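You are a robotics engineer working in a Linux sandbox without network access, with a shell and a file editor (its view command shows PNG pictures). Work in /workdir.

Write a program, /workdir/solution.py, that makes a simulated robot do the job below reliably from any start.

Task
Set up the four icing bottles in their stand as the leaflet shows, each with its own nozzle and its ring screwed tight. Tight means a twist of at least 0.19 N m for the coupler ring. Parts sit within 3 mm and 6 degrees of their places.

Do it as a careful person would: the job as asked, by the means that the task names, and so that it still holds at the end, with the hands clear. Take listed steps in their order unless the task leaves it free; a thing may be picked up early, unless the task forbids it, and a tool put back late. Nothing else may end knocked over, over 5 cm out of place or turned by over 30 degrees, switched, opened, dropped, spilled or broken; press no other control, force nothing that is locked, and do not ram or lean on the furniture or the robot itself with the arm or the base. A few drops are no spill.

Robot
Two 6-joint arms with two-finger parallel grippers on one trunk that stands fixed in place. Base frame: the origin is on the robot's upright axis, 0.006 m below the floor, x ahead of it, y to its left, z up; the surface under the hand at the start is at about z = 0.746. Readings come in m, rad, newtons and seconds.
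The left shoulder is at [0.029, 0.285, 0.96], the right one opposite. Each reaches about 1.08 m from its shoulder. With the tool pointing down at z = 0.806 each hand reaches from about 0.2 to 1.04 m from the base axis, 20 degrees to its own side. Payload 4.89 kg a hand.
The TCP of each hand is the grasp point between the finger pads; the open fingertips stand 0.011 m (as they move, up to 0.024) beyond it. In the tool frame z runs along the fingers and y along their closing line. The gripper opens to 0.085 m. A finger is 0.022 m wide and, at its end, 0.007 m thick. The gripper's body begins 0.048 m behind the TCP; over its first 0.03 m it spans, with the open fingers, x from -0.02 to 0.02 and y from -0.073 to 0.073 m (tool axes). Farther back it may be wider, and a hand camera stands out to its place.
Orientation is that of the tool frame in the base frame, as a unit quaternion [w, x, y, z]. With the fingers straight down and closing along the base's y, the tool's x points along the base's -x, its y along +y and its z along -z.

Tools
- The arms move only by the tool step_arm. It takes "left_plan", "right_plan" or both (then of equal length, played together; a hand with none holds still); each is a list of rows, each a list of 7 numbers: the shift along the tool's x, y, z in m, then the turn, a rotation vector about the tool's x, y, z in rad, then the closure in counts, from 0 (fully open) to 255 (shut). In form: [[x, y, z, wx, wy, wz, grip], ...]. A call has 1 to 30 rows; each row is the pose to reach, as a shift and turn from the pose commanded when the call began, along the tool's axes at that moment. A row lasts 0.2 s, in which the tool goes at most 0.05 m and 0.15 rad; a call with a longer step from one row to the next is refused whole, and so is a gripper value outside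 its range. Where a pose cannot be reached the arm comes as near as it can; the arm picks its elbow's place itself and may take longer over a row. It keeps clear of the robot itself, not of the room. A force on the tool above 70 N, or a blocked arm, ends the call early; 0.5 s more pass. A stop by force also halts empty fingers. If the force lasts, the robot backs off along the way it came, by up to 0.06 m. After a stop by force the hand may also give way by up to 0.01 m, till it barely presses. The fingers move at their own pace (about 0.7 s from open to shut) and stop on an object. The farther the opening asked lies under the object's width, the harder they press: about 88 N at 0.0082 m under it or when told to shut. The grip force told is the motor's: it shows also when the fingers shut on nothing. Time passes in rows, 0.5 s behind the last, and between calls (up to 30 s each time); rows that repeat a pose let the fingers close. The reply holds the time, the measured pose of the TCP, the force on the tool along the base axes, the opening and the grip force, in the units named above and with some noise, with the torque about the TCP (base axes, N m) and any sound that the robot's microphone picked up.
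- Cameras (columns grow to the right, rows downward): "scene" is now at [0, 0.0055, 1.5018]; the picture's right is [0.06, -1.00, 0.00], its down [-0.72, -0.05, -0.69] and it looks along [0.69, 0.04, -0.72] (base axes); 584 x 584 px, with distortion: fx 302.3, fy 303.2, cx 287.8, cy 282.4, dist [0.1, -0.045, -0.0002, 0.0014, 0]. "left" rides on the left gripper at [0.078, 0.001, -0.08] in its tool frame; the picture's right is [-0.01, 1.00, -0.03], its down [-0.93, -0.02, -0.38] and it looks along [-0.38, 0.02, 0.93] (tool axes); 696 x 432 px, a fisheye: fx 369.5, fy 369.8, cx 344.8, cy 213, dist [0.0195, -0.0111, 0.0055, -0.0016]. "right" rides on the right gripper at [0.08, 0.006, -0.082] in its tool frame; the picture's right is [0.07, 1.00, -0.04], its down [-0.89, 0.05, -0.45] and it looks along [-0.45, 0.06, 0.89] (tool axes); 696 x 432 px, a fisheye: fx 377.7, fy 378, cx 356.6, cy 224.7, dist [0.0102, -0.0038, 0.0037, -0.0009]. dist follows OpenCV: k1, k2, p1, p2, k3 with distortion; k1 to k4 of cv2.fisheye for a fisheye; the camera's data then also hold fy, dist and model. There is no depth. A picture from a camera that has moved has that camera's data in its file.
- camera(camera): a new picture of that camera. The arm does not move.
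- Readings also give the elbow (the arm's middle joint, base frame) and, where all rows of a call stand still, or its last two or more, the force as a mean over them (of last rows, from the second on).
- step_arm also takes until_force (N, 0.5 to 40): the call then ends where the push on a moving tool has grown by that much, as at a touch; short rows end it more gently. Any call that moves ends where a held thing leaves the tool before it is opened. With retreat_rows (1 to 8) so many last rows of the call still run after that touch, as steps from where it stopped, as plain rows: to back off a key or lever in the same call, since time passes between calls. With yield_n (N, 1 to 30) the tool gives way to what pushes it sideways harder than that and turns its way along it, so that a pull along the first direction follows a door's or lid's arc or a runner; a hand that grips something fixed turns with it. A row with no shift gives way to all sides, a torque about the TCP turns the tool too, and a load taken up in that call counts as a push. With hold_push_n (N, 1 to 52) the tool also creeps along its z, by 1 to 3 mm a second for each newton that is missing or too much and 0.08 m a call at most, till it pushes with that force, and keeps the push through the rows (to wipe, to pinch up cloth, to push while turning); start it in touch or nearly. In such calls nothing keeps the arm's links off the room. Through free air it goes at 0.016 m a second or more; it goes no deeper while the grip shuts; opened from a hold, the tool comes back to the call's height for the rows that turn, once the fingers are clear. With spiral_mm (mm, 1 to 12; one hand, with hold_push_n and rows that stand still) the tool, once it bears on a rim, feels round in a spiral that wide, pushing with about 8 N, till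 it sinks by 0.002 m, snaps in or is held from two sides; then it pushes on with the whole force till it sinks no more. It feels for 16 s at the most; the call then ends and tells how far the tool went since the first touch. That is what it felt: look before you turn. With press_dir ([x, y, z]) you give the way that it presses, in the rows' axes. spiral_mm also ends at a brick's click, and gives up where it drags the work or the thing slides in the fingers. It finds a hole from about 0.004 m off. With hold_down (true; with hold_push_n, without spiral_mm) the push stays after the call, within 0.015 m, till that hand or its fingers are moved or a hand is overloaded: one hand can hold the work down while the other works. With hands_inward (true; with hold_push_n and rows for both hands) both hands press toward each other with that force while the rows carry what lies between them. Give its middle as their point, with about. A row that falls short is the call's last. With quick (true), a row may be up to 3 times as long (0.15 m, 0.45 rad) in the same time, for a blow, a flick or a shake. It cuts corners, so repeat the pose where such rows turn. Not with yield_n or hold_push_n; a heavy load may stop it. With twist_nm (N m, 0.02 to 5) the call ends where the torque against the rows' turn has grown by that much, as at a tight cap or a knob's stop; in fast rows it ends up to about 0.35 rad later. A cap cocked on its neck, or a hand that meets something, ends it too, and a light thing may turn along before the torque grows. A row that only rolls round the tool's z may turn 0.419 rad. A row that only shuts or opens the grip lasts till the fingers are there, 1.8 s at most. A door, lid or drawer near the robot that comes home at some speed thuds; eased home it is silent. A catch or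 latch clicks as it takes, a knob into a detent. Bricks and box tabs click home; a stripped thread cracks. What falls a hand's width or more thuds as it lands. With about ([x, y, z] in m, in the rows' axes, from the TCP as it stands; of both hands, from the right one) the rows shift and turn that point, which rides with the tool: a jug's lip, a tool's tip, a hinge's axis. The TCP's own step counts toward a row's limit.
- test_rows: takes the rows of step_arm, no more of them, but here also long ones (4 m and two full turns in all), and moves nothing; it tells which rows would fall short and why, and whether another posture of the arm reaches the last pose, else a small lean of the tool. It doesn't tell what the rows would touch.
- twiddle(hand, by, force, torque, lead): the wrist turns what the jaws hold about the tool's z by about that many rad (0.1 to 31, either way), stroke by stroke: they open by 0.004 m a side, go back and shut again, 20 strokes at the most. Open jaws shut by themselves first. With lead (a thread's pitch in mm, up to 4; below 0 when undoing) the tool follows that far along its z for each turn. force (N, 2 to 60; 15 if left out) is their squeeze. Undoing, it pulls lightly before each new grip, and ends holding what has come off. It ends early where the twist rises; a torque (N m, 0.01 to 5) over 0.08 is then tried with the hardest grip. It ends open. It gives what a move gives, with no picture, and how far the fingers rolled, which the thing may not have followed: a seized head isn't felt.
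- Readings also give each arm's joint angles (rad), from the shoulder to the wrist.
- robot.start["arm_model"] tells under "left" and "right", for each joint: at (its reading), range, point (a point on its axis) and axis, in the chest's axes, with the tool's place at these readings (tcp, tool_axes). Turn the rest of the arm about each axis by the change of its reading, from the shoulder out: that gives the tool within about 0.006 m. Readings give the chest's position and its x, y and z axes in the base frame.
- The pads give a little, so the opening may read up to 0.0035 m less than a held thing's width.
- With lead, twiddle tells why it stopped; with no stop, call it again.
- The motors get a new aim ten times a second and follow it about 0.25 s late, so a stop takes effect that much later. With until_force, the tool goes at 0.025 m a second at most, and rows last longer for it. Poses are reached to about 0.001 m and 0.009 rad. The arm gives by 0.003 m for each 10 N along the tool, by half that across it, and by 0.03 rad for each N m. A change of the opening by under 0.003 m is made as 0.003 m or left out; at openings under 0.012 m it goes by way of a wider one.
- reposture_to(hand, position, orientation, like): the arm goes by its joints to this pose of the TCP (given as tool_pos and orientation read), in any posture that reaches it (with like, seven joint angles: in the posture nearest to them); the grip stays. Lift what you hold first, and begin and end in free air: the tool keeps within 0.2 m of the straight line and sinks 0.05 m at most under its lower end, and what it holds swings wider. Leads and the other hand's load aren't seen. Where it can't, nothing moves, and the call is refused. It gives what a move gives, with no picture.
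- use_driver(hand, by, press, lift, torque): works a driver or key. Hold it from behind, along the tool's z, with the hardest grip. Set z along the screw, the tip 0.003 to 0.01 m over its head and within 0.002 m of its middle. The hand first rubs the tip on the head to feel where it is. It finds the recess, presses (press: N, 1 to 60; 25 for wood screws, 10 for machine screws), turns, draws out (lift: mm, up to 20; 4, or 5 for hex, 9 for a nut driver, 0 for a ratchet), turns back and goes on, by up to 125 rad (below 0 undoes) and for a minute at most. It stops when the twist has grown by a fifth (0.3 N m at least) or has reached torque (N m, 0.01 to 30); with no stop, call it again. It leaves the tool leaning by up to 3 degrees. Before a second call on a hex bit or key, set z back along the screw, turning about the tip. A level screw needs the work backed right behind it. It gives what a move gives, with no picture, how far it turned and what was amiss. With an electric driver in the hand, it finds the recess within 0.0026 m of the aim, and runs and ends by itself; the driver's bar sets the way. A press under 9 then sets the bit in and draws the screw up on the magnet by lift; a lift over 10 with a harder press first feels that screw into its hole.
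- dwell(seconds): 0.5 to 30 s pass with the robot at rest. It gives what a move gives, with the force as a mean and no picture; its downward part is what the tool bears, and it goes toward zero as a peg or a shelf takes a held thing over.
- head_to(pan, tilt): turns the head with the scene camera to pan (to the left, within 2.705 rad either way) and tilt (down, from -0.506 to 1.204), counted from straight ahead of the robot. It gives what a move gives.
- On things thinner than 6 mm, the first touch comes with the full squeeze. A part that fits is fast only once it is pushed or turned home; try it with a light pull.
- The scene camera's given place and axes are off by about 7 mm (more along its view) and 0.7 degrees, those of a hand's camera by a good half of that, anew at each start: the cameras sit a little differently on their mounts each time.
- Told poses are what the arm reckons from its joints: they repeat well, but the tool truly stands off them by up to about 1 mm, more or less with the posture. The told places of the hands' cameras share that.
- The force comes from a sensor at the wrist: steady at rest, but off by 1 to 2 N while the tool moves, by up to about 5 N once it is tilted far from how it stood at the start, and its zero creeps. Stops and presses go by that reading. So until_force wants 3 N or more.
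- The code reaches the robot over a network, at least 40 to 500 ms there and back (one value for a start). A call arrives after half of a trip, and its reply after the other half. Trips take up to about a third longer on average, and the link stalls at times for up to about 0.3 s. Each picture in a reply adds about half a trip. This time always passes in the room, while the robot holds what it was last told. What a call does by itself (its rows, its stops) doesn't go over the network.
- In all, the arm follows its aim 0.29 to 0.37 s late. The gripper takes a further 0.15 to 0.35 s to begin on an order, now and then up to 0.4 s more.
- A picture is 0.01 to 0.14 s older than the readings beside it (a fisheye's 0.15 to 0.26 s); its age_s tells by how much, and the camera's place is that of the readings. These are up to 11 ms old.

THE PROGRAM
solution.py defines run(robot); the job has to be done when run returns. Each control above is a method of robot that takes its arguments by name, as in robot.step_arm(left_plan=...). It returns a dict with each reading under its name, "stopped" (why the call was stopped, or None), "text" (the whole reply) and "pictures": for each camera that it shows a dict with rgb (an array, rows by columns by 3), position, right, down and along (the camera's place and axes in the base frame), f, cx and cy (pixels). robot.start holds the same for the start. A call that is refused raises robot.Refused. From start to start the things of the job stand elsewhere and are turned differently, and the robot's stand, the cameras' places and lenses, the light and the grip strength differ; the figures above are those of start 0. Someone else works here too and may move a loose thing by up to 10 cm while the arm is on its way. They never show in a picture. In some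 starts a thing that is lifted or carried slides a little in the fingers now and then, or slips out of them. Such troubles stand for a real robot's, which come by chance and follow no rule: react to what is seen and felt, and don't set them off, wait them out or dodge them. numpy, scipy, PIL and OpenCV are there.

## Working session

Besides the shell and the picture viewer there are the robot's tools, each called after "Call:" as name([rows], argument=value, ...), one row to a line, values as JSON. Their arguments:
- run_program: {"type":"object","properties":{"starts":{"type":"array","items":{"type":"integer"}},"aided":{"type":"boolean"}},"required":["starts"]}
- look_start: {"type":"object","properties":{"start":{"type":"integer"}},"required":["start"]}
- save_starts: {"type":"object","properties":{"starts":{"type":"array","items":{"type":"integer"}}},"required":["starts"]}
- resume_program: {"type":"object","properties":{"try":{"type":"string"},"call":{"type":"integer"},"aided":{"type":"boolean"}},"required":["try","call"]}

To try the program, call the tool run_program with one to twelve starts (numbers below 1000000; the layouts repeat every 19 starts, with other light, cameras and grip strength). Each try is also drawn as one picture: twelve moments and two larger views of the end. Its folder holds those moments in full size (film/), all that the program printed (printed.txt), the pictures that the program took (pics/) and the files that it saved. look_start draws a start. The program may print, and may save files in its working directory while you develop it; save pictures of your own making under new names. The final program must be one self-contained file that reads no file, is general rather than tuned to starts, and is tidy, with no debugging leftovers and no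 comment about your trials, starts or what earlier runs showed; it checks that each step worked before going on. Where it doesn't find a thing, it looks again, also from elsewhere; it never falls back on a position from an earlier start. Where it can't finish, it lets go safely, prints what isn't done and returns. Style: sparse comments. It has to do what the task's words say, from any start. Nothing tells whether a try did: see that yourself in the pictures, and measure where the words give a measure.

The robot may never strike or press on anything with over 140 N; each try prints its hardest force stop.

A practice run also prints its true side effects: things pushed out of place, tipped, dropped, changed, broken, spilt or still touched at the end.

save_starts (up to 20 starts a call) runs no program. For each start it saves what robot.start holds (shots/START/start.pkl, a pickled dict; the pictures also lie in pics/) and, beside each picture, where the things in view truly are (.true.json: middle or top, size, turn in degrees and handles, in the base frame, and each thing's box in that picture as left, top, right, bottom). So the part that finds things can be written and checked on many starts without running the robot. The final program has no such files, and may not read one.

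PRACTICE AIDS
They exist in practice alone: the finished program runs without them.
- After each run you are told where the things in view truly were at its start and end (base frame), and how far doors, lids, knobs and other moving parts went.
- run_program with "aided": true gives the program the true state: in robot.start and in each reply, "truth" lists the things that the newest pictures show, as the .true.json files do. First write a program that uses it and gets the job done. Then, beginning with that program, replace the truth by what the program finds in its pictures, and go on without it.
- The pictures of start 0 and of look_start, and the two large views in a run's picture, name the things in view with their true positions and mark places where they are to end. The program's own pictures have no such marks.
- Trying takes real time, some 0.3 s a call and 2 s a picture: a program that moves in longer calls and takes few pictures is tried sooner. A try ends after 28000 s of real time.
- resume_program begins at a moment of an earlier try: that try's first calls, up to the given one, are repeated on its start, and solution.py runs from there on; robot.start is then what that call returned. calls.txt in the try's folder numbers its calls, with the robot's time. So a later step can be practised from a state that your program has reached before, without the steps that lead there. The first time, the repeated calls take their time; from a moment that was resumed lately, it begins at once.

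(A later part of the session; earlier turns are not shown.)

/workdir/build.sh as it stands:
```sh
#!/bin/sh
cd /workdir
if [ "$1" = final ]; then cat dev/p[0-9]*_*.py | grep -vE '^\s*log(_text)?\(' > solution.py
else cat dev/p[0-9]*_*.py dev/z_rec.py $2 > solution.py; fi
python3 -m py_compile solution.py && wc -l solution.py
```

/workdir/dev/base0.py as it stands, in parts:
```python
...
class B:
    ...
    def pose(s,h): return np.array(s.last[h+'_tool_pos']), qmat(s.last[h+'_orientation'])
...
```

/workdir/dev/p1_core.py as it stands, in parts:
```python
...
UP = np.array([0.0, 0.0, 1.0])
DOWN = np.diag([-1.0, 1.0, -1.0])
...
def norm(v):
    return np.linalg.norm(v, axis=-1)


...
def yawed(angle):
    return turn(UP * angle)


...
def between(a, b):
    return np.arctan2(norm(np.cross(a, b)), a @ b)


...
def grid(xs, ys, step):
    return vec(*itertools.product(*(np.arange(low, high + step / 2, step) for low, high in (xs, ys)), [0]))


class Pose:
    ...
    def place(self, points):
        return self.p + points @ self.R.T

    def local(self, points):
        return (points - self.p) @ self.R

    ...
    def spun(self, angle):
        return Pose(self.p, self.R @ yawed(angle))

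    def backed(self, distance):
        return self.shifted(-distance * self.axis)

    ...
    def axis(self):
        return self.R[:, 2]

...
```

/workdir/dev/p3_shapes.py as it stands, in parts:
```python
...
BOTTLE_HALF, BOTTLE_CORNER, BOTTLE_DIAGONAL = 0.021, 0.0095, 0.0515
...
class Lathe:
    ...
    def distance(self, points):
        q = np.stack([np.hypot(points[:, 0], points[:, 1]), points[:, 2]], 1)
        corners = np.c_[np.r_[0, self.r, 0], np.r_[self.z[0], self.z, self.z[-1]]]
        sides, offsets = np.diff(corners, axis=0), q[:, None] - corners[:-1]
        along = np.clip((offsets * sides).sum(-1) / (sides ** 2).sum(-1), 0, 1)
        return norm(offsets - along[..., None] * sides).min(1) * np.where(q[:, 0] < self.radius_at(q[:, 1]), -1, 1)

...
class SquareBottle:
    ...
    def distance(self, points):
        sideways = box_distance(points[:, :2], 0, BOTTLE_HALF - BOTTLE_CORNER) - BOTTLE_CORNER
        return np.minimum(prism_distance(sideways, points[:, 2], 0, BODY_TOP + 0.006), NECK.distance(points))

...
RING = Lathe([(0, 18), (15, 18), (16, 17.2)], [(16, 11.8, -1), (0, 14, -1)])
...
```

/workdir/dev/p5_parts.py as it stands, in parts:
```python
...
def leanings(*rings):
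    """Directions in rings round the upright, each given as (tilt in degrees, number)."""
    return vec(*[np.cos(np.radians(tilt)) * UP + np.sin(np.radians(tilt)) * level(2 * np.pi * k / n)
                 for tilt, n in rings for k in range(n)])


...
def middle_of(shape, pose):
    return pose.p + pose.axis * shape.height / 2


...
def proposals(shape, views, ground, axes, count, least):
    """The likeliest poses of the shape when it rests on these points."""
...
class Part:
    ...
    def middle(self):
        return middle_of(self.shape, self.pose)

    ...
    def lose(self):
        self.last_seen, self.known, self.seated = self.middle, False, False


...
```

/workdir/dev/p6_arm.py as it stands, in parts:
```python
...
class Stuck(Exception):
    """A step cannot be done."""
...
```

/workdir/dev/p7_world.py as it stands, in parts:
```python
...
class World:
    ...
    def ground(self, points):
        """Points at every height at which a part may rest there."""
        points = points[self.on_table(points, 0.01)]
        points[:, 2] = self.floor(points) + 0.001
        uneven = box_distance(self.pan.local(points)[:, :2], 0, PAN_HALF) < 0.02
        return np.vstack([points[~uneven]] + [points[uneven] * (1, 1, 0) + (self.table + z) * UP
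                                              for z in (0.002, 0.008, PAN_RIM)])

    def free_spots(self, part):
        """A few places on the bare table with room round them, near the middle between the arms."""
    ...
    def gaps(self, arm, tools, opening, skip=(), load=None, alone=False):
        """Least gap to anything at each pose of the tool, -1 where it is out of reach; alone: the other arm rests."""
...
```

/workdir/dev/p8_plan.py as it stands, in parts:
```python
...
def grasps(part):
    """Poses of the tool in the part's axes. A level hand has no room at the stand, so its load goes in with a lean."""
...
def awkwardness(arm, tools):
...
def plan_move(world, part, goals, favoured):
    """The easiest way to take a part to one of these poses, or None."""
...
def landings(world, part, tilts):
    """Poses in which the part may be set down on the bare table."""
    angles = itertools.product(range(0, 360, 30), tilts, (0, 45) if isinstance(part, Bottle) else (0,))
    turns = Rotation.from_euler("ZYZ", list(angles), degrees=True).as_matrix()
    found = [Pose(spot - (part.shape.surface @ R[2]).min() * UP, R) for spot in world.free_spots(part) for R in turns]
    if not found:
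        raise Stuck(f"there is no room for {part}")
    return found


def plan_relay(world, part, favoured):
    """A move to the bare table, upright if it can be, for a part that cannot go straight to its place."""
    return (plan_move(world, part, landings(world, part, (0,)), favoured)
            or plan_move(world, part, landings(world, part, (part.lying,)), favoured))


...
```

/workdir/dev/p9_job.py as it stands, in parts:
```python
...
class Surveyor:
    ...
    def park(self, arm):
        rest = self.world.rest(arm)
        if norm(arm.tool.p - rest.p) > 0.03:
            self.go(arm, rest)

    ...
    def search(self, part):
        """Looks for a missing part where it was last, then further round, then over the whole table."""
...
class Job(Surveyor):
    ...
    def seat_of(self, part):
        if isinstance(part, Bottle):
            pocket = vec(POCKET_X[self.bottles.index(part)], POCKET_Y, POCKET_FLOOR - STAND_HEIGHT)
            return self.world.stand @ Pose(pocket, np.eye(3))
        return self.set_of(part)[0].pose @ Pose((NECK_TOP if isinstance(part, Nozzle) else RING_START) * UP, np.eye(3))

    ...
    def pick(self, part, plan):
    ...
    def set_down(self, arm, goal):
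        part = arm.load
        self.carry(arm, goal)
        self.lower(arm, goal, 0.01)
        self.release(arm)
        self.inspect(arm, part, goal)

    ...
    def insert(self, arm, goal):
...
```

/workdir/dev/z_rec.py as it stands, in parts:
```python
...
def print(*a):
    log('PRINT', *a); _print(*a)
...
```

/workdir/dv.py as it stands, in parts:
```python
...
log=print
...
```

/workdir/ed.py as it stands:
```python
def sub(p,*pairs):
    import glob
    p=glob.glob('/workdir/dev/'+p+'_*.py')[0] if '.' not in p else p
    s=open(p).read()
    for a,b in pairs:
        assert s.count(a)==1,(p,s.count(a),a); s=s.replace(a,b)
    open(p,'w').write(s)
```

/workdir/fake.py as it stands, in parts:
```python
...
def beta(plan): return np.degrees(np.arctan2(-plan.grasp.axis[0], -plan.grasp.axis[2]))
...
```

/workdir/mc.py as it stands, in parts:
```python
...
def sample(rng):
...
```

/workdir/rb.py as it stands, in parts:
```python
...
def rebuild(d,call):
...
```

```bash
cd /workdir && python3 - <<'E'
from ed import sub
sub('p8',
 ("""    angles = (15, 30, 45, 60, 75, 90) + (() if bottle else (120, 135) if isinstance(part, Ring) else (82, 105))
""","""    angles = (15, 30, 45, 60, 75, 90) + (82, 105) * isinstance(part, Nozzle)
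"""),
("""            yield Grasp(Pose(height * UP - R @ touch, R), width, cost + 4 * abs(lean), lean)
            if bottle:
                R = yawed(np.pi / 4) @ R
                yield Grasp(Pose(height * UP - R @ touch, R), BOTTLE_DIAGONAL, 4, 0)
""","""            pose = Pose(height * UP - R @ touch, R)
            yield Grasp(pose, width, cost + 4 * abs(lean), lean)
            if bottle:
                yield Grasp(ACROSS_CORNERS @ pose, BOTTLE_DIAGONAL, 4, 0)
            elif isinstance(part, Ring) and 30 <= abs(degrees) <= 60:
                yield Grasp(UPSIDE_DOWN @ pose, width, cost, 0)
"""),
("""Grasp = namedtuple(""","""ACROSS_CORNERS, UPSIDE_DOWN = Pose(0 * UP, yawed(np.pi / 4)), Pose(RING.height * UP, DOWN)
Grasp = namedtuple("""))
E
cat > mc2.py <<'E'
import sys
ids=list(map(int,sys.argv[1:])); sys.argv=['',0,0]
from mc import *
for i in ids:
    n,f,j,w,part=sample(np.random.default_rng(i)); t0=time.time(); out=''
    for hop in range(4):
        seat=j.seat_of(part); step = 90 if isinstance(part, Bottle) else 15
        p=plan_move(w, part, [seat.spun(a) for a in np.radians(np.arange(0, 360, step))], j.busy)
        if p: out+=' direct %.0f'%beta(p); break
        p=plan_relay(w,part,j.busy)
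        if not p:
            near=min((p for p in w.parts if p is not part),key=lambda p:p.distance(part.middle[None])[0])
            out+=f' NONE {part.middle} axis {part.pose.axis.round(2)} x.z {part.pose.R[2,0]:.2f} wall {w.wall.local(part.middle)[1]:.2f} pan {w.pan.local(part.middle).round(3)} stand {w.stand.local(part.middle).round(3)} near {near} {near.seated} {near.distance(part.middle[None]).round(3)}'; break
        out+=' relay %.0f t%.0f'%(beta(p),np.degrees(p.goal.tilt)); part.pose=p.goal
    print(i,n,part,out,flush=True)
E
(OMP_NUM_THREADS=1 timeout 560 python3 mc2.py $(grep -o '^[0-9]\+' v/mc1.txt) > v/mc3.txt 2>&1 &  OMP_NUM_THREADS=1 timeout 560 python3 mc2.py $(grep -o '^[0-9]\+' v/mc2.txt) > v/mc4.txt 2>&1; wait); cat v/mc3.txt v/mc4.txt
```

```text
1000 44 the blue bottle  NONE [0.6044 0.382  0.7512] axis [-0.55  0.83  0.  ] x.z -1.00 wall -0.19 pan [-0.738 -0.209  0.007] stand [-0.36   0.221 -0.019] near the yellow bottle False [0.175]
1004 53 the white ring  relay -135 t90 direct -60
1023 52 the white ring  relay -135 t90 direct -60
1031 55 the white ring  relay -120 t90 direct -60
1032 46 the white ring  relay -120 t90 direct -75
1034 41 the white ring  relay -120 t90 direct 75
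1039 47 the white ring  relay -120 t90 direct -60
1040 43 the white ring  relay -120 t90 direct -60
1045 51 the white ring  relay -120 t90 direct -60
1051 49 the white ring  relay -120 t90 direct -75
1053 43 the white ring  relay -120 t90 direct -60
1054 43 the blue bottle  NONE [0.4798 0.3381 0.7704] axis [ 0.97 -0.23  0.  ] x.z -0.71 wall -0.32 pan [-0.601  0.012  0.014] stand [-0.262  0.068 -0.012] near the yellow bottle False [0.063]
1063 46 the white ring  relay -120 t90 direct -60
1067 2 the white ring  relay -135 t90 direct -60
1068 4 the white ring  relay -120 t90 direct -60
1074 47 the white ring  relay -135 t90 direct -60
1079 52 the white ring  relay -135 t90 direct -60
1080 49 the white ring  relay -135 t90 direct 75
1086 51 the white ring  relay -120 t90 direct 60
1090 44 the white ring  relay -120 t90 direct -75
1107 52 the white ring  relay -120 t90 direct -60
2001 2 the gold nozzle  NONE [ 0.5906 -0.3778  0.7584] axis [ 0.2  -0.96 -0.21] x.z -0.69 wall -0.95 pan [ 0.027 -0.095  0.009] stand [ 0.337 -0.107 -0.017] near the white ring False [0.055]
2004 51 the red nozzle  NONE [ 0.8072 -0.1519  0.7508] axis [-0.93 -0.29 -0.21] x.z -0.98 wall -0.76 pan [-0.131  0.112 -0.004] stand [ 0.242 -0.232 -0.03 ] near the white ring False [0.183]
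2007 45 the white ring  relay -135 t90 direct -60
2008 50 the white ring  relay -135 t90 direct -60
2009 55 the pink bottle  NONE [0.5226 0.1421 0.8122] axis [-0.28  0.96  0.  ] x.z -0.71 wall -0.55 pan [-0.371 -0.115  0.055] stand [ 0.008 -0.026  0.028] near the green bottle True [0.032]
2016 38 the silver nozzle  NONE [ 0.518  -0.167   0.7547] axis [-0.91  0.36 -0.21] x.z -0.69 wall -0.79 pan [-0.139 -0.137 -0.006] stand [-0.016  0.134 -0.032] near the white ring False [0.029]
2018 48 the yellow bottle  NONE [0.6948 0.201  0.7705] axis [1.   0.02 0.  ] x.z -1.00 wall -0.50 pan [-0.431 -0.139  0.007] stand [-0.005  0.094 -0.019] near the green bottle True [0.062]
2024 41 the white ring  relay -120 t90 direct 75
2036 39 the white ring  relay -135 t90 direct -60
2038 41 the green bottle  NONE [0.64   0.5042 0.7768] axis [-0. -1.  0.] x.z -0.71 wall -0.17 pan [-0.741 -0.173  0.014] stand [ 0.425 -0.121 -0.012] near the pink bottle False [0.091]
2045 2 the white ring  relay -135 t90 direct -60
2053 45 the white ring  relay -120 t90 direct -60
2059 45 the yellow bottle  NONE [0.4278 0.31   0.7621] axis [-1.   -0.01  0.  ] x.z -1.00 wall -0.40 pan [-0.543 -0.293  0.007] stand [-0.157  0.253 -0.019] near the blue bottle True [0.223]
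2060 39 the white ring  relay -135 t90 direct -60
2062 55 the white ring  relay -120 t90 direct 60
2067 48 the white ring  relay -120 t90 direct -60
2071 44 the white ring  relay -135 t90 direct -60
2075 38 the white ring  relay -135 t90 direct -60
2077 53 the blue bottle  NONE [0.7996 0.3691 0.7677] axis [0.2  0.98 0.  ] x.z -1.00 wall -0.32 pan [-0.607  0.012  0.007] stand [-0.09  -0.308 -0.019] near the green bottle False [0.027]
2087 43 the black nozzle  NONE [ 0.6066 -0.0803  0.7509] axis [ 0.87  0.45 -0.21] x.z -0.98 wall -0.74 pan [-0.164  0.008 -0.005] stand [ 0.173  0.023 -0.031] near the yellow bottle True [0.047]
2091 2 the pink bottle  NONE [0.8583 0.3792 0.7564] axis [-0.46  0.89  0.  ] x.z -1.00 wall -0.16 pan [-0.737  0.152  0.007] stand [-0.282  0.406 -0.019] near the yellow bottle False [0.142]
2093 41 the white ring  relay -135 t90 direct -60
2105 48 the white ring  relay -120 t90 direct 60
```

```bash
cd /workdir && cat > mc3.py <<'E'
import sys
ids=list(map(int,sys.argv[1:])); sys.argv=['',0,0]
from mc import *
for i in ids:
    n,f,j,w,part=sample(np.random.default_rng(i)); print(i,part,part.middle-w.table*UP,w.free_spots(part))
    for grasp in grasps(part):
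      for arm in j.arms:
        picks=[part.pose.spun(s)@grasp.pose for s in np.radians(range(0,360,90 if isinstance(part,Bottle) else 10))]
        a=awkwardness(arm,picks)
        if np.isfinite(a).any():
          g=np.array([w.gaps(arm,[t.backed(b) for t in picks],grasp.width+o,(part,),alone=True) for o,b in ((0,0),(.007,0),(.007,.012),(.007,part.hover))]); k=g.min(0).argmax()
          print(' ',arm.side,'%.0f w%.0f'%(np.degrees(between(grasp.pose.axis,-UP)),grasp.width*1e3),(g[:,k]*1e3).round(1),end=';')
    print()
E
python3 mc3.py 2059 1000 2091 1054 2018
```

```text
2059 the yellow bottle [0.4278 0.31   0.021 ] [array([0.46  , 0.19  , 0.7411]), array([0.56  , 0.23  , 0.7411]), array([ 0.66  , -0.05  ,  0.7411]), array([ 0.78  , -0.03  ,  0.7411])]
  right 15 w42 [-1000. -1000. -1000. -1000.];  right 30 w42 [-159. -159. -159. -159.];  right 30 w52 [ -58.6  -58.6  -57.2 -108.2];  right 45 w42 [-40.5 -40.5 -49.9 -89.3];  right 45 w52 [-17.2 -17.2 -20.3 -56.1];  right 60 w42 [ -7.6  -7.6 -12.1 -21.5];  left 60 w52 [-13.4 -15.   -7.6  31. ];  right 60 w52 [-13.4 -15.   -7.6  14.4];  right 75 w42 [-3.5 -3.5 -4.4 -1. ];  left 75 w52 [-11.8 -13.3  -5.1  37.9];  right 75 w52 [-11.8 -13.3  -5.1  37.9];  left 90 w42 [ 9.  10.1 22.1 44.9];  right 90 w42 [-25.1 -25.1 -24.8 -22.3];  left 90 w52 [ -9.9 -11.4  -2.9  41.7];  right 90 w52 [ -9.9 -11.4  -2.9  41.7];  right 15 w42 [-1000. -1000. -1000. -1000.];  right 30 w42 [-159. -159. -159. -159.];  right 30 w52 [ -58.6  -58.6  -57.2 -108.2];  right 45 w42 [-40.5 -40.5 -49.9 -89.3];  right 45 w52 [-17.2 -17.2 -20.3 -56.1];  right 60 w42 [ -7.6  -7.6 -12.1 -21.5];  right 60 w52 [-13.4 -15.   -7.6  14.4];  right 75 w42 [-3.5 -3.5 -4.4 -1. ];  left 75 w52 [-11.8 -13.3  -5.1  37.9];  right 75 w52 [-11.8 -13.3  -5.1  37.9];  right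 90 w42 [-25.1 -25.1 -24.8 -22.3];  left 90 w52 [ -9.9 -11.4  -2.9  37.8];  right 90 w52 [ -9.9 -11.4  -2.9  41.7];
1000 the blue bottle [0.6044 0.382  0.021 ] [array([0.44  , 0.07  , 0.7302]), array([ 0.46  , -0.03  ,  0.7302]), array([0.68  , 0.25  , 0.7302]), array([0.48  , 0.31  , 0.7302])]
  left 30 w42 [-109.6 -109.6 -113.9 -138. ];  left 30 w52 [-192.1 -192.1 -201.  -248.2];  left 45 w42 [ -92.9  -92.9  -96.2 -113.2];  left 45 w52 [-191.  -191.  -199.7 -245.7];  left 60 w42 [-70.8 -70.8 -73.3 -86.1];  left 60 w52 [-178.9 -178.9 -187.  -229.4];  right 60 w52 [-29.  -29.  -20.2 -26.6];  left 75 w42 [-43.3 -43.3 -44.8 -52.3];  left 75 w52 [-156.4 -156.4 -163.3 -199.3];  right 75 w52 [-60.5 -60.5 -49.2 -37.3];  left 90 w42 [-10.6 -10.6 -10.6 -10.6];  right 90 w42 [-159. -159. -159. -159.];  left 90 w52 [ -9.9 -11.4  -2.9  34.5];  right 90 w52 [-36.5 -36.5 -45.4 -63.5];  left 30 w42 [-109.6 -109.6 -113.9 -138. ];  left 30 w52 [-192.1 -192.1 -201.  -248.2];  left 45 w42 [ -92.9  -92.9  -96.2 -113.2];  left 45 w52 [-191.  -191.  -199.7 -245.7];  left 60 w42 [-70.8 -70.8 -73.3 -86.1];  left 60 w52 [-178.9 -178.9 -187.  -229.4];  right 60 w52 [-29.  -29.  -20.2 -26.6];  left 75 w42 [-43.3 -43.3 -44.8 -52.3];  left 75 w52 [-156.4 -156.4 -163.3 -199.3];  right 75 w52 [-60.5 -60.5 -49.2 -37.3];  left 90 w42 [-10.6 -10.6 -10.6 -10.6];  right 90 w42 [-159. -159. -159. -159.];  left 90 w52 [ -9.9 -11.4  -2.9  23.9];  right 90 w52 [-36.5 -36.5 -45.4 -63.5];
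2091 the pink bottle [0.8583 0.3792 0.021 ] [array([0.72  , 0.05  , 0.7354]), array([ 0.44  , -0.03  ,  0.7354]), array([0.48  , 0.19  , 0.7354]), array([ 0.76  , -0.05  ,  0.7354])]
  left 30 w42 [-164.1 -164.1 -167.9 -186.5];  left 30 w52 [-151.7 -151.7 -155.  -169.7];  left 45 w42 [-159. -159. -159. -159.];  left 45 w52 [-105.1 -105.1 -106.8 -114.2];  left 60 w42 [-124.8 -124.8 -128.5 -147.7];  left 60 w52 [-55.1 -55.1 -54.9 -53.5];  left 75 w42 [-86.4 -86.4 -88.3 -98.7];  left 75 w52 [-11.8 -13.3  -5.1   8.7];  left 90 w42 [-43.9 -43.9 -43.9 -43.9];  left 90 w52 [ -9.9 -11.4  -2.9  41.7];  left 30 w42 [-164.1 -164.1 -167.9 -186.5];  left 30 w52 [-151.7 -151.7 -155.  -169.7];  left 45 w42 [-159. -159. -159. -159.];  left 45 w52 [-105.1 -105.1 -106.8 -114.2];  left 60 w42 [-124.8 -124.8 -128.5 -147.7];  left 60 w52 [-55.1 -55.1 -54.9 -53.5];  left 75 w42 [-86.4 -86.4 -88.3 -98.7];  left 75 w52 [-11.8 -13.3  -5.1   8.7];  left 90 w42 [-43.9 -43.9 -43.9 -43.9];  left 90 w52 [ -9.9 -11.4  -2.9  41.7];
1054 the blue bottle [0.4798 0.3381 0.0285] [array([ 0.42  , -0.05  ,  0.7419]), array([0.7   , 0.05  , 0.7419])]
  left 30 w42 [-10.8 -10.8  -6.6  15.7];  left 45 w42 [-4.4 -6.3 -0.3 21.1];  right 45 w42 [-4.4 -6.3 -0.3 21.1];  left 60 w42 [-3.5 -5.3 -0.6 16.8];  right 60 w42 [-3.5 -5.3 -0.6 16.8];  left 60 w52 [-10.7 -12.6 -10.7   9.5];  right 60 w52 [-1000. -1000. -1000. -1000.];  left 75 w42 [-2.  -3.7  4.  23.6];  right 75 w42 [-2.  -3.7  4.  23.6];  left 75 w52 [-5.9 -6.3 -4.4 13.9];  right 75 w52 [-17.3 -17.3 -15.7   9.3];  left 90 w42 [-31.3 -31.3 -37.8 -72.5];  right 90 w42 [-0.1 -1.8  6.6 29.7];  left 90 w52 [ 4.   2.4  3.5 23.1];  right 90 w52 [-66.6 -66.6 -68.3 -49.4];  left 30 w42 [-4.8 -6.8 -2.6 19.7];  right 30 w42 [   -4.8    -6.8    -2.6 -1000. ];  left 30 w52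 [ -9.3 -12.  -10.1  13.5];  left 45 w42 [-4.4 -6.3 -0.3 21.1];  right 45 w42 [-4.4 -6.3 -0.3 21.1];  left 45 w52 [-10.8 -12.4 -10.9   9.4];  left 60 w42 [-3.5 -5.3 -0.6 16.8];  right 60 w42 [-3.5 -5.3 -0.6 16.8];  left 60 w52 [-10.7 -12.6 -10.7   9.5];  right 60 w52 [-1000. -1000. -1000. -1000.];  left 75 w42 [-2.  -3.7  4.  23.6];  right 75 w42 [-2.  -3.7  4.  23.6];  left 75 w52 [-5.9 -6.3 -4.4 13.9];  right 75 w52 [-17.3 -17.3 -15.7 -18.9];  left 90 w42 [-0.1 -1.8  6.6 29.7];  right 90 w42 [-0.1 -1.8  6.6 29.7];  left 90 w52 [ 4.   2.4  3.5 23.1];  right 90 w52 [-66.6 -66.6 -68.3 -49.4];
2018 the yellow bottle [0.6948 0.201  0.021 ] [array([ 0.54  , -0.01  ,  0.7495]), array([ 0.64  , -0.03  ,  0.7495]), array([0.46  , 0.05  , 0.7495]), array([ 0.58  , -0.11  ,  0.7495])]
  left 45 w52 [-14.5 -16.2 -10.2  21.3];  left 60 w52 [-13.4 -15.   -7.6  31. ];  left 75 w52 [-11.8 -13.3  -5.1  37.9];  right 75 w52 [-1000. -1000. -1000. -1000.];  right 90 w42 [-1.1 -1.4  1.2 22.9];  left 90 w52 [-32.8 -32.8 -28.   -8.6];  right 90 w52 [-32.8 -32.8 -28.   -8.6];  left 45 w42 [   -2.3    -4.      4.5 -1000. ];  left 45 w52 [-14.5 -16.2 -10.2  21.3];  left 60 w42 [-0.3 -1.1  2.  23.5];  left 60 w52 [-13.4 -15.   -7.6  31. ];  right 60 w52 [  -27.9   -27.1   -27.5 -1000. ];  left 75 w42 [-1.2 -1.6  1.  19.9];  left 75 w52 [-11.8 -13.3  -5.1  37.9];  right 75 w52 [-48.  -48.  -43.3 -20.8];  left 90 w42 [-1.1 -1.4  1.2 22.9];  right 90 w42 [-1.1 -1.4  1.2 22.9];  left 90 w52 [ -9.9 -11.4  -2.9  41.7];  right 90 w52 [-32.8 -32.8 -28.   -8.6];
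```

```bash
cd /workdir && python3 - <<'E'
from ed import sub
sub('p8',
 ("""    angles = (15, 30, 45, 60, 75, 90) + (82, 105) * isinstance(part, Nozzle)
""","""    angles = (15, 30, 45, 60, 75, 90) + (105, 120) * bottle + (82, 105, 120) * isinstance(part, Nozzle)
"""),
 ("""                yield Grasp(ACROSS_CORNERS @ pose, BOTTLE_DIAGONAL, 4, 0)
            elif isinstance(part, Ring) and 30 <= abs(degrees) <= 60:
                yield Grasp(UPSIDE_DOWN @ pose, width, cost, 0)
""","""                yield Grasp(Pose(0 * UP, yawed(np.pi / 4)) @ pose, BOTTLE_DIAGONAL, 4, 0)
            if bottle and part.pose.tilt > 1:
                yield from (Grasp(Pose(0 * UP, yawed(roll)) @ pose, width, 6, 0) for roll in (0.26, -0.26))
            if isinstance(part, Ring) and 30 <= abs(degrees) <= 60:
                yield Grasp(Pose(RING.height * UP, DOWN) @ pose, width, cost, 0)
"""),
 ("ACROSS_CORNERS, UPSIDE_DOWN = Pose(0 * UP, yawed(np.pi / 4)), Pose(RING.height * UP, DOWN)\n",""),
 ("""    found = [Pose(spot - (part.shape.surface @ R[2]).min() * UP, R) for spot in world.free_spots(part) for R in turns]
""","""    half = part.shape.height / 2
    found = [Pose(spot - ((part.shape.surface - half * UP) @ R[2]).min() * UP, R).backed(half)
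             for spot in world.free_spots(part) for R in turns]
"""),
 ("landings(world, part, (part.lying,))","landings(world, part, (part.lying, -part.lying))"))
E
(OMP_NUM_THREADS=1 timeout 560 python3 mc2.py 1000 1054 2001 2004 2009 2016  > v/mc3.txt 2>&1 &  OMP_NUM_THREADS=1 timeout 560 python3 mc2.py 2018 2038 2059 2077 2087 2091 > v/mc4.txt 2>&1; wait); cat v/mc3.txt v/mc4.txt
```

```text
1000 44 the blue bottle  relay 105 t90 relay 75 t0 direct -0
1054 43 the blue bottle  relay 75 t0 direct -0
2001 2 the gold nozzle  NONE [ 0.5906 -0.3778  0.7584] axis [ 0.2  -0.96 -0.21] x.z -0.69 wall -0.95 pan [ 0.027 -0.095  0.009] stand [ 0.337 -0.107 -0.017] near the white ring False [0.055]
2004 51 the red nozzle  NONE [ 0.8072 -0.1519  0.7508] axis [-0.93 -0.29 -0.21] x.z -0.98 wall -0.76 pan [-0.131  0.112 -0.004] stand [ 0.242 -0.232 -0.03 ] near the white ring False [0.183]
2009 55 the pink bottle  relay 75 t0 direct -0
2016 38 the silver nozzle  NONE [ 0.518  -0.167   0.7547] axis [-0.91  0.36 -0.21] x.z -0.69 wall -0.79 pan [-0.139 -0.137 -0.006] stand [-0.016  0.134 -0.032] near the white ring False [0.029]
2018 48 the yellow bottle  relay -90 t90 direct 75
2038 41 the green bottle  relay 75 t0 direct -0
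2059 45 the yellow bottle  relay 90 t90 direct 60
2077 53 the blue bottle  NONE [0.7996 0.3691 0.7677] axis [0.2  0.98 0.  ] x.z -1.00 wall -0.32 pan [-0.607  0.012  0.007] stand [-0.09  -0.308 -0.019] near the green bottle False [0.027]
2087 43 the black nozzle  NONE [ 0.6066 -0.0803  0.7509] axis [ 0.87  0.45 -0.21] x.z -0.98 wall -0.74 pan [-0.164  0.008 -0.005] stand [ 0.173  0.023 -0.031] near the yellow bottle True [0.047]
2091 2 the pink bottle  relay 120 t90 direct -45
```

```bash
cd /workdir && python3 - <<'E'
from ed import sub
sub('p8',
 ("""        holds = [(0.072 - 0.011 * min(slant, 1), 0.012, 0)] if bottle else \\
            [(0.01, 0.0055, 0), (0.014, 0.0055, 1), (0.0177, 0.0055, 2)] + [(0.01, 0.0035, 1.5)] * int(slant > 1)
        for height, depth, cost in holds:
""","""        for height, depth, cost in holds(part, slant):
"""),
 ("""def grasps(part):
""","""def holds(part, slant):
    \"\"\"Where the pads may touch: the height on the part, the depth behind the fingertips, and a cost.\"\"\"
    if isinstance(part, Bottle):
        return [(0.072 - 0.011 * min(slant, 1), 0.012, 0)]
    found = [(0.01, 0.0055, 0), (0.014, 0.0055, 1), (0.0177, 0.0055, 2)]
    if slant > 1:
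        found += [(0.01, 0.0035, 1.5)] + [(0.024, 0.0045, 8)] * isinstance(part, Nozzle)
    return found


def grasps(part):
"""))
sub('p9',
 ("""        plan = plan_move(world, part, [seat.spun(a) for a in np.radians(np.arange(0, 360, step))], self.busy)
        direct = plan is not None
        plan = plan or plan_relay(world, part, self.busy)
        if plan is None:
            part.lose()
            raise Stuck(f"neither hand can get at {part}")
        log("PLAN", part, direct, plan.arm.side, "cost %.1f beta %.0f open %.3f tilt %.0f" % (plan.cost, np.degrees(np.arctan2(-plan.grasp.axis[0], -plan.grasp.axis[2])), plan.opening, np.degrees(part.pose.tilt)))
        self.pick(part, plan)
        (self.insert if direct else self.set_down)(plan.arm, plan.goal)
""","""        if plan := plan_move(world, part, [seat.spun(a) for a in np.radians(np.arange(0, 360, step))], self.busy):
            self.pick(part, plan)
            return self.insert(plan.arm, plan.goal)
        self.make_room(part)

    def make_room(self, part):
        \"\"\"Moves a part that cannot go straight to its place, or else a loose neighbour, to the bare table.\"\"\"
        loose = [other for other in self.world.parts if other.known and not other.seated and norm(other.middle - part.middle) < 0.1]
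        for other in sorted(loose, key=lambda other: norm(other.middle - part.middle)):
            if plan := plan_relay(self.world, other, self.busy):
                log("RELAY")
                self.pick(other, plan)
                return self.set_down(plan.arm, plan.goal)
        part.lose()
        raise Stuck(f"neither hand can get at {part}")
"""),
 ("""        arm = self.busy = plan.arm
        self.park(self.other(arm))
        part.pose =""","""        log("PLAN", part, plan.arm.side, "cost %.1f beta %.0f open %.3f tilt %.0f" % (plan.cost, np.degrees(np.arctan2(-plan.grasp.axis[0], -plan.grasp.axis[2])), plan.opening, np.degrees(part.pose.tilt)))
        arm = self.busy = plan.arm
        self.park(self.other(arm))
        part.pose ="""))
E
(OMP_NUM_THREADS=1 timeout 560 python3 mc2.py 2001 2004  > v/mc3.txt 2>&1 &  OMP_NUM_THREADS=1 timeout 560 python3 mc2.py 2016 2087 > v/mc4.txt 2>&1; wait); cat v/mc3.txt v/mc4.txt; cat lo.py ly.py
```

```text
2001 2 the gold nozzle  direct -90
2004 51 the red nozzle  NONE [ 0.8072 -0.1519  0.7508] axis [-0.93 -0.29 -0.21] x.z -0.98 wall -0.76 pan [-0.131  0.112 -0.004] stand [ 0.242 -0.232 -0.03 ] near the white ring False [0.183]
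2016 38 the silver nozzle  NONE [ 0.518  -0.167   0.7547] axis [-0.91  0.36 -0.21] x.z -0.69 wall -0.79 pan [-0.139 -0.137 -0.006] stand [-0.016  0.134 -0.032] near the white ring False [0.029]
2087 43 the black nozzle  NONE [ 0.6066 -0.0803  0.7509] axis [ 0.87  0.45 -0.21] x.z -0.98 wall -0.74 pan [-0.164  0.008 -0.005] stand [ 0.173  0.023 -0.031] near the yellow bottle True [0.047]
import sys,re
from dv import *
Z={'bottle':[],'nozzle':[],'ring':[]}
for d in sys.argv[1:]:
    R=None
    for l in open(d+'/log.txt'):
        m=re.search(r'PLAN the \w+ (\w+) (\w+) (\w+) .*beta (\S+)',l)
        if m: kind,side,beta=m[1],m[3],m[4]
        m=re.search(r'lowered \[(.*?)\]',l)
        if m: z=float(m[1].split()[2]); Z[kind].append(z)
        m=re.match(r'\[(\d+)\] feel (.*?) \[',l)
        if m:
            R=R or load_rec(d); i=int(m[1]); dp=(np.array(R['log'][i-1][2][side+'_tool_pos'])-R['log'][i-2][2][side+'_tool_pos'])*1e3
            print(d[5:],i,kind,'b'+beta,'z %.1f'%z,'feel moved',dp.round(1),R['log'][i-1][2]['text'].split('\n')[-1][-90:])
for k in Z: print(k,np.percentile(Z[k],[0,5,25,50,75,85,95,100]).round(1))
import sys,re
for d in sys.argv[1:]:
    L=open(d+'/log.txt').read().split('\n')
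    for i,l in enumerate(L):
        m=re.search(r'PLAN the (\w+) nozzle (\w+) (\w+) cost (\S+) beta (\S+) open (\S+) tilt (\d+)',l)
        if m and int(m[7])>20:
            out=[d[5:8]+':'+d.split('start')[1],l.split()[0],m[1],m[2][0],m[3][0],'b'+m[5],'t'+m[7]]
            for k in L[i+1:]:
                if 'PLAN' in k: break
                k=re.sub(r'^\[\d+\] ','',k); k=re.sub(r'(\.\d)\d{3,}',r'\1',k); k=re.sub(r' +',' ',k)
                if k.startswith('confirm'): out.append('c'+k[8:])
                if k.startswith('gripped'): out.append('g'+k[12:])
                if k.startswith('in hand'): out.append('H'+k[8:].replace('False','F').replace('True','T'))
                if k.startswith('lowered'): out.append('L'+k[8:])
                if k.startswith('feel'): out.append('FEEL')
                if k.startswith('seated?'): out.append('s'+k[8:12])
                if k.startswith('PRINT'): out.append(k[20:50])
            print(*out)
```

```bash
cd /workdir && python3 - <<'E'
from ed import sub
sub('p5',
 ("""def recognise(parts, views, ground, others):
""","""def recognise(parts, views, ground, others, propped=False):
"""),
 ("""    for guess in proposals(kind.rough, views, ground, kind.resting, len(parts) + 6, 0.4):
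""","""    axes = leanings((22, 12), (45, 20), (65, 30), (120, 30)) if propped else kind.resting
    for guess in proposals(kind.rough, views, ground, axes, len(parts) + 6, 0.4):
"""),
 ("if support > kind.clarity:","if support > kind.clarity + 0.08 * propped:"))
sub('p9',
 ("""        for kind in kinds:
            loose = [part for part in sought if isinstance(part, kind)]
            if loose:
                certain += recognise(loose, views, ground, certain)
""","""        for propped, kind in itertools.product((False, True), kinds):
            if loose := [part for part in sought if isinstance(part, kind) and part not in certain]:
                certain += recognise(loose, views, ground, certain, propped)
"""))
E
cat > t20.py <<'E'
from rb import *
import sys,time,dv
for d in sys.argv[1:]:
    L=open(d+'/log.txt').read()
    calls=[int(m) for m in re.findall(r'\[(\d+)\] (?:survey|calibrate)',L)][:4]
    first=int(re.search(r'\[(\d+)\] confirm',L)[1])
    R,f,j,w,views=rebuild(d,first); out=d[5:]
    for (lo,hi),kinds,g in (((calls[0]+1,calls[1]),(Ring,Nozzle),w.ground(w.pan.place(grid((-.2,.16),(-.26,.19),.003)))),((calls[2]+1,calls[3]),(Bottle,),w.ground(w.wall.place(grid((-.42,.24),(-.52,-.04),.003))))):
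      vs=views(lo,hi)
      for kind in kinds:
        for propped in (False,True):
            ghosts=[kind(p.tint,p.shape) for p in w.parts if isinstance(p,kind)][:1 if kind is Ring else 4]
            sup=[]; old=dv.best_fit
            def bf(x):
                r=old(x); m=middle_of(kind.rough,r[0])[None]
                if all(o.distance(m)[0]>.006 for o in w.parts): sup.append(r[1])
                return r
            dv.best_fit=bf; t0=time.time(); found=recognise(ghosts,vs,g,w.parts,propped); dv.best_fit=old
            out+=' %s%s %.2f %s(%.0fs)'%(kind.__name__[0],'p'*propped,max(sup+[0]),[(str(p),p.middle) for p in found] or '',time.time()-t0)
    print(out,flush=True)
E
(OMP_NUM_THREADS=1 timeout 570 python3 t20.py runs/020_start1{18,20,21,22,23,24}  > v/mc3.txt 2>&1 &  OMP_NUM_THREADS=1 timeout 570 python3 t20.py runs/020_start1{25,26,27,29,30,31} > v/mc4.txt 2>&1; wait); cat v/mc3.txt v/mc4.txt
```

```text
020_start118 R 0.00 (5s) Rp 0.00 (9s) N 0.30 (7s) Np 0.45 (12s) B 0.00 (6s) Bp 0.46 (13s)
020_start120 R 0.51 (6s) Rp 0.51 (15s) N 0.46 (8s) Np 0.50 (15s) B 0.32 (8s) Bp 0.39 (9s)
020_start121 R 0.38 (5s) Rp 0.37 (10s) N 0.47 (7s) Np 0.50 (11s) B 0.00 (7s) Bp 0.00 (8s)
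020_start122 R 0.39 (6s) Rp 0.42 (14s) N 0.31 (9s) Np 0.41 (15s) B 0.35 (10s) Bp 0.35 (11s)
020_start123 R 0.00 (6s) Rp 0.00 (12s) N 0.00 (8s) Np 0.47 (16s) B 0.42 (14s) Bp 0.00 (6s)
020_start124 R 0.00 (5s) Rp 0.41 (12s) N 0.40 (8s) Np 0.48 (12s) B 0.00 (5s) Bp 0.00 (6s)
020_start125 R 0.00 (5s) Rp 0.00 (11s) N 0.00 (8s) Np 0.00 (13s) B 0.00 (6s) Bp 0.00 (7s)
020_start126 R 0.00 (4s) Rp 0.00 (10s) N 0.45 (7s) Np 0.44 (11s) B 0.00 (5s) Bp 0.38 (11s)
020_start127 R 0.00 (4s) Rp 0.41 (11s) N 0.37 (9s) Np 0.00 (13s) B 0.50 (10s) Bp 0.00 (8s)
020_start129 R 0.00 (4s) Rp 0.36 (10s) N 0.00 (6s) Np 0.48 (11s) B 0.00 (6s) Bp 0.00 (7s)
020_start130 R 0.37 (6s) Rp 0.29 (13s) N 0.37 (8s) Np 0.51 (13s) B 0.00 (5s) Bp 0.00 (7s)
020_start131 R 0.00 (5s) Rp 0.38 (13s) N 0.48 (8s) Np 0.42 (13s) B 0.36 (8s) Bp 0.00 (7s)
```

```bash
cd /workdir && sed -i 's/PLAN the \\w+ (\\w+) (\\w+) (\\w+) \.\*beta/PLAN the \\w+ (\\w+)() (\\w+) .*beta/' lo.py && sed -i 's/nozzle (\\w+) (\\w+) cost/nozzle( )(\\w+) cost/' ly.py && ./build.sh && (OMP_NUM_THREADS=1 python3 fake.py x 41 53 > v/mc3.txt 2>&1 & OMP_NUM_THREADS=1 python3 fake.py x 39 49 > v/mc4.txt 2>&1; wait); cat v/mc3.txt v/mc4.txt
```

```text
1974 solution.py
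41 (L3): l[t0 b-15 c1.3 z56] l[t0 b-15 c1.3 z56] l[t0 b-0 c0.8 z58] l[t0 b-0 c0.9 z58] l[t0 b15 c3.7 z6] r[t102 b90 c9.4 d5.6] r[t103 b90 c6.9 d5.6] r[t99 b90 c6.8 d5.6] r[t0 b-0 c2.7 z2]Tr1.2 r[t0 b-0 c2.8 z2]Tr1.2 r[t0 b-0 c2.9 z2]Tr1.3 r[t0 b15 c3.9 z9]Tr1.3 motion 306s cpu 39 plan 28
53 (L15): l[t0 b-15 c1.2 z56] l[t0 b-0 c0.8 z58] l[t0 b-0 c1.1 z58] l[t0 b-0 c0.8 z58] r[t0 b-30 c5.8 z9] r[t0 b-15 c4.0 z10] r[t103 b-90 c6.5 d5.6] r[t0 b-15 c4.5 z14] r[t0 b-15 c2.1 z5]Tl2.2 l[t0 b-0 c2.9 z2]Tl1.2 l[t0 b-15 c2.9 z5]Tl1.3 l[t0 b-15 c3.0 z5]Tl1.3 motion 297s cpu 38 plan 29
39 (L1): l[t0 b-0 c1.2 z58] l[t0 b-0 c0.8 z58] l[t0 b-0 c0.8 z58] l[t0 b-0 c0.8 z58] r[t0 b-15 c4.8 z6] r[t0 b-30 c6.1 z16] r[t0 b-0 c3.2 z3] r[t0 b-15 c3.4 z6] r[t26 b-15 c2.7 z5]Tr1.2 r[t0 b-0 c2.7 z2]Tr1.2 r[t0 b-0 c2.7 z2]Tr1.2 r[t0 b-0 c2.7 z2]Tr1.2 motion 286s cpu 41 plan 31
49 (L11): l[t0 b-0 c0.8 z58] l[t0 b-0 c1.0 z58] l[t0 b-0 c0.8 z58] l[t0 b-0 c0.8 z58] l[t0 b-30 c4.0 z9] l[t0 b15 c3.4 z6] r[t103 b-90 c8.9 d5.6] r[t101 b-90 c6.2 d5.6] r[t0 b-0 c2.8 z2]Tr1.2 r[t0 b-0 c2.8 z2]Tr1.3 r[t0 b-0 c2.9 z2]Tr1.2 r[t22 b-15 c2.6 z5]Tr1.3 motion 293s cpu 41 plan 29
```

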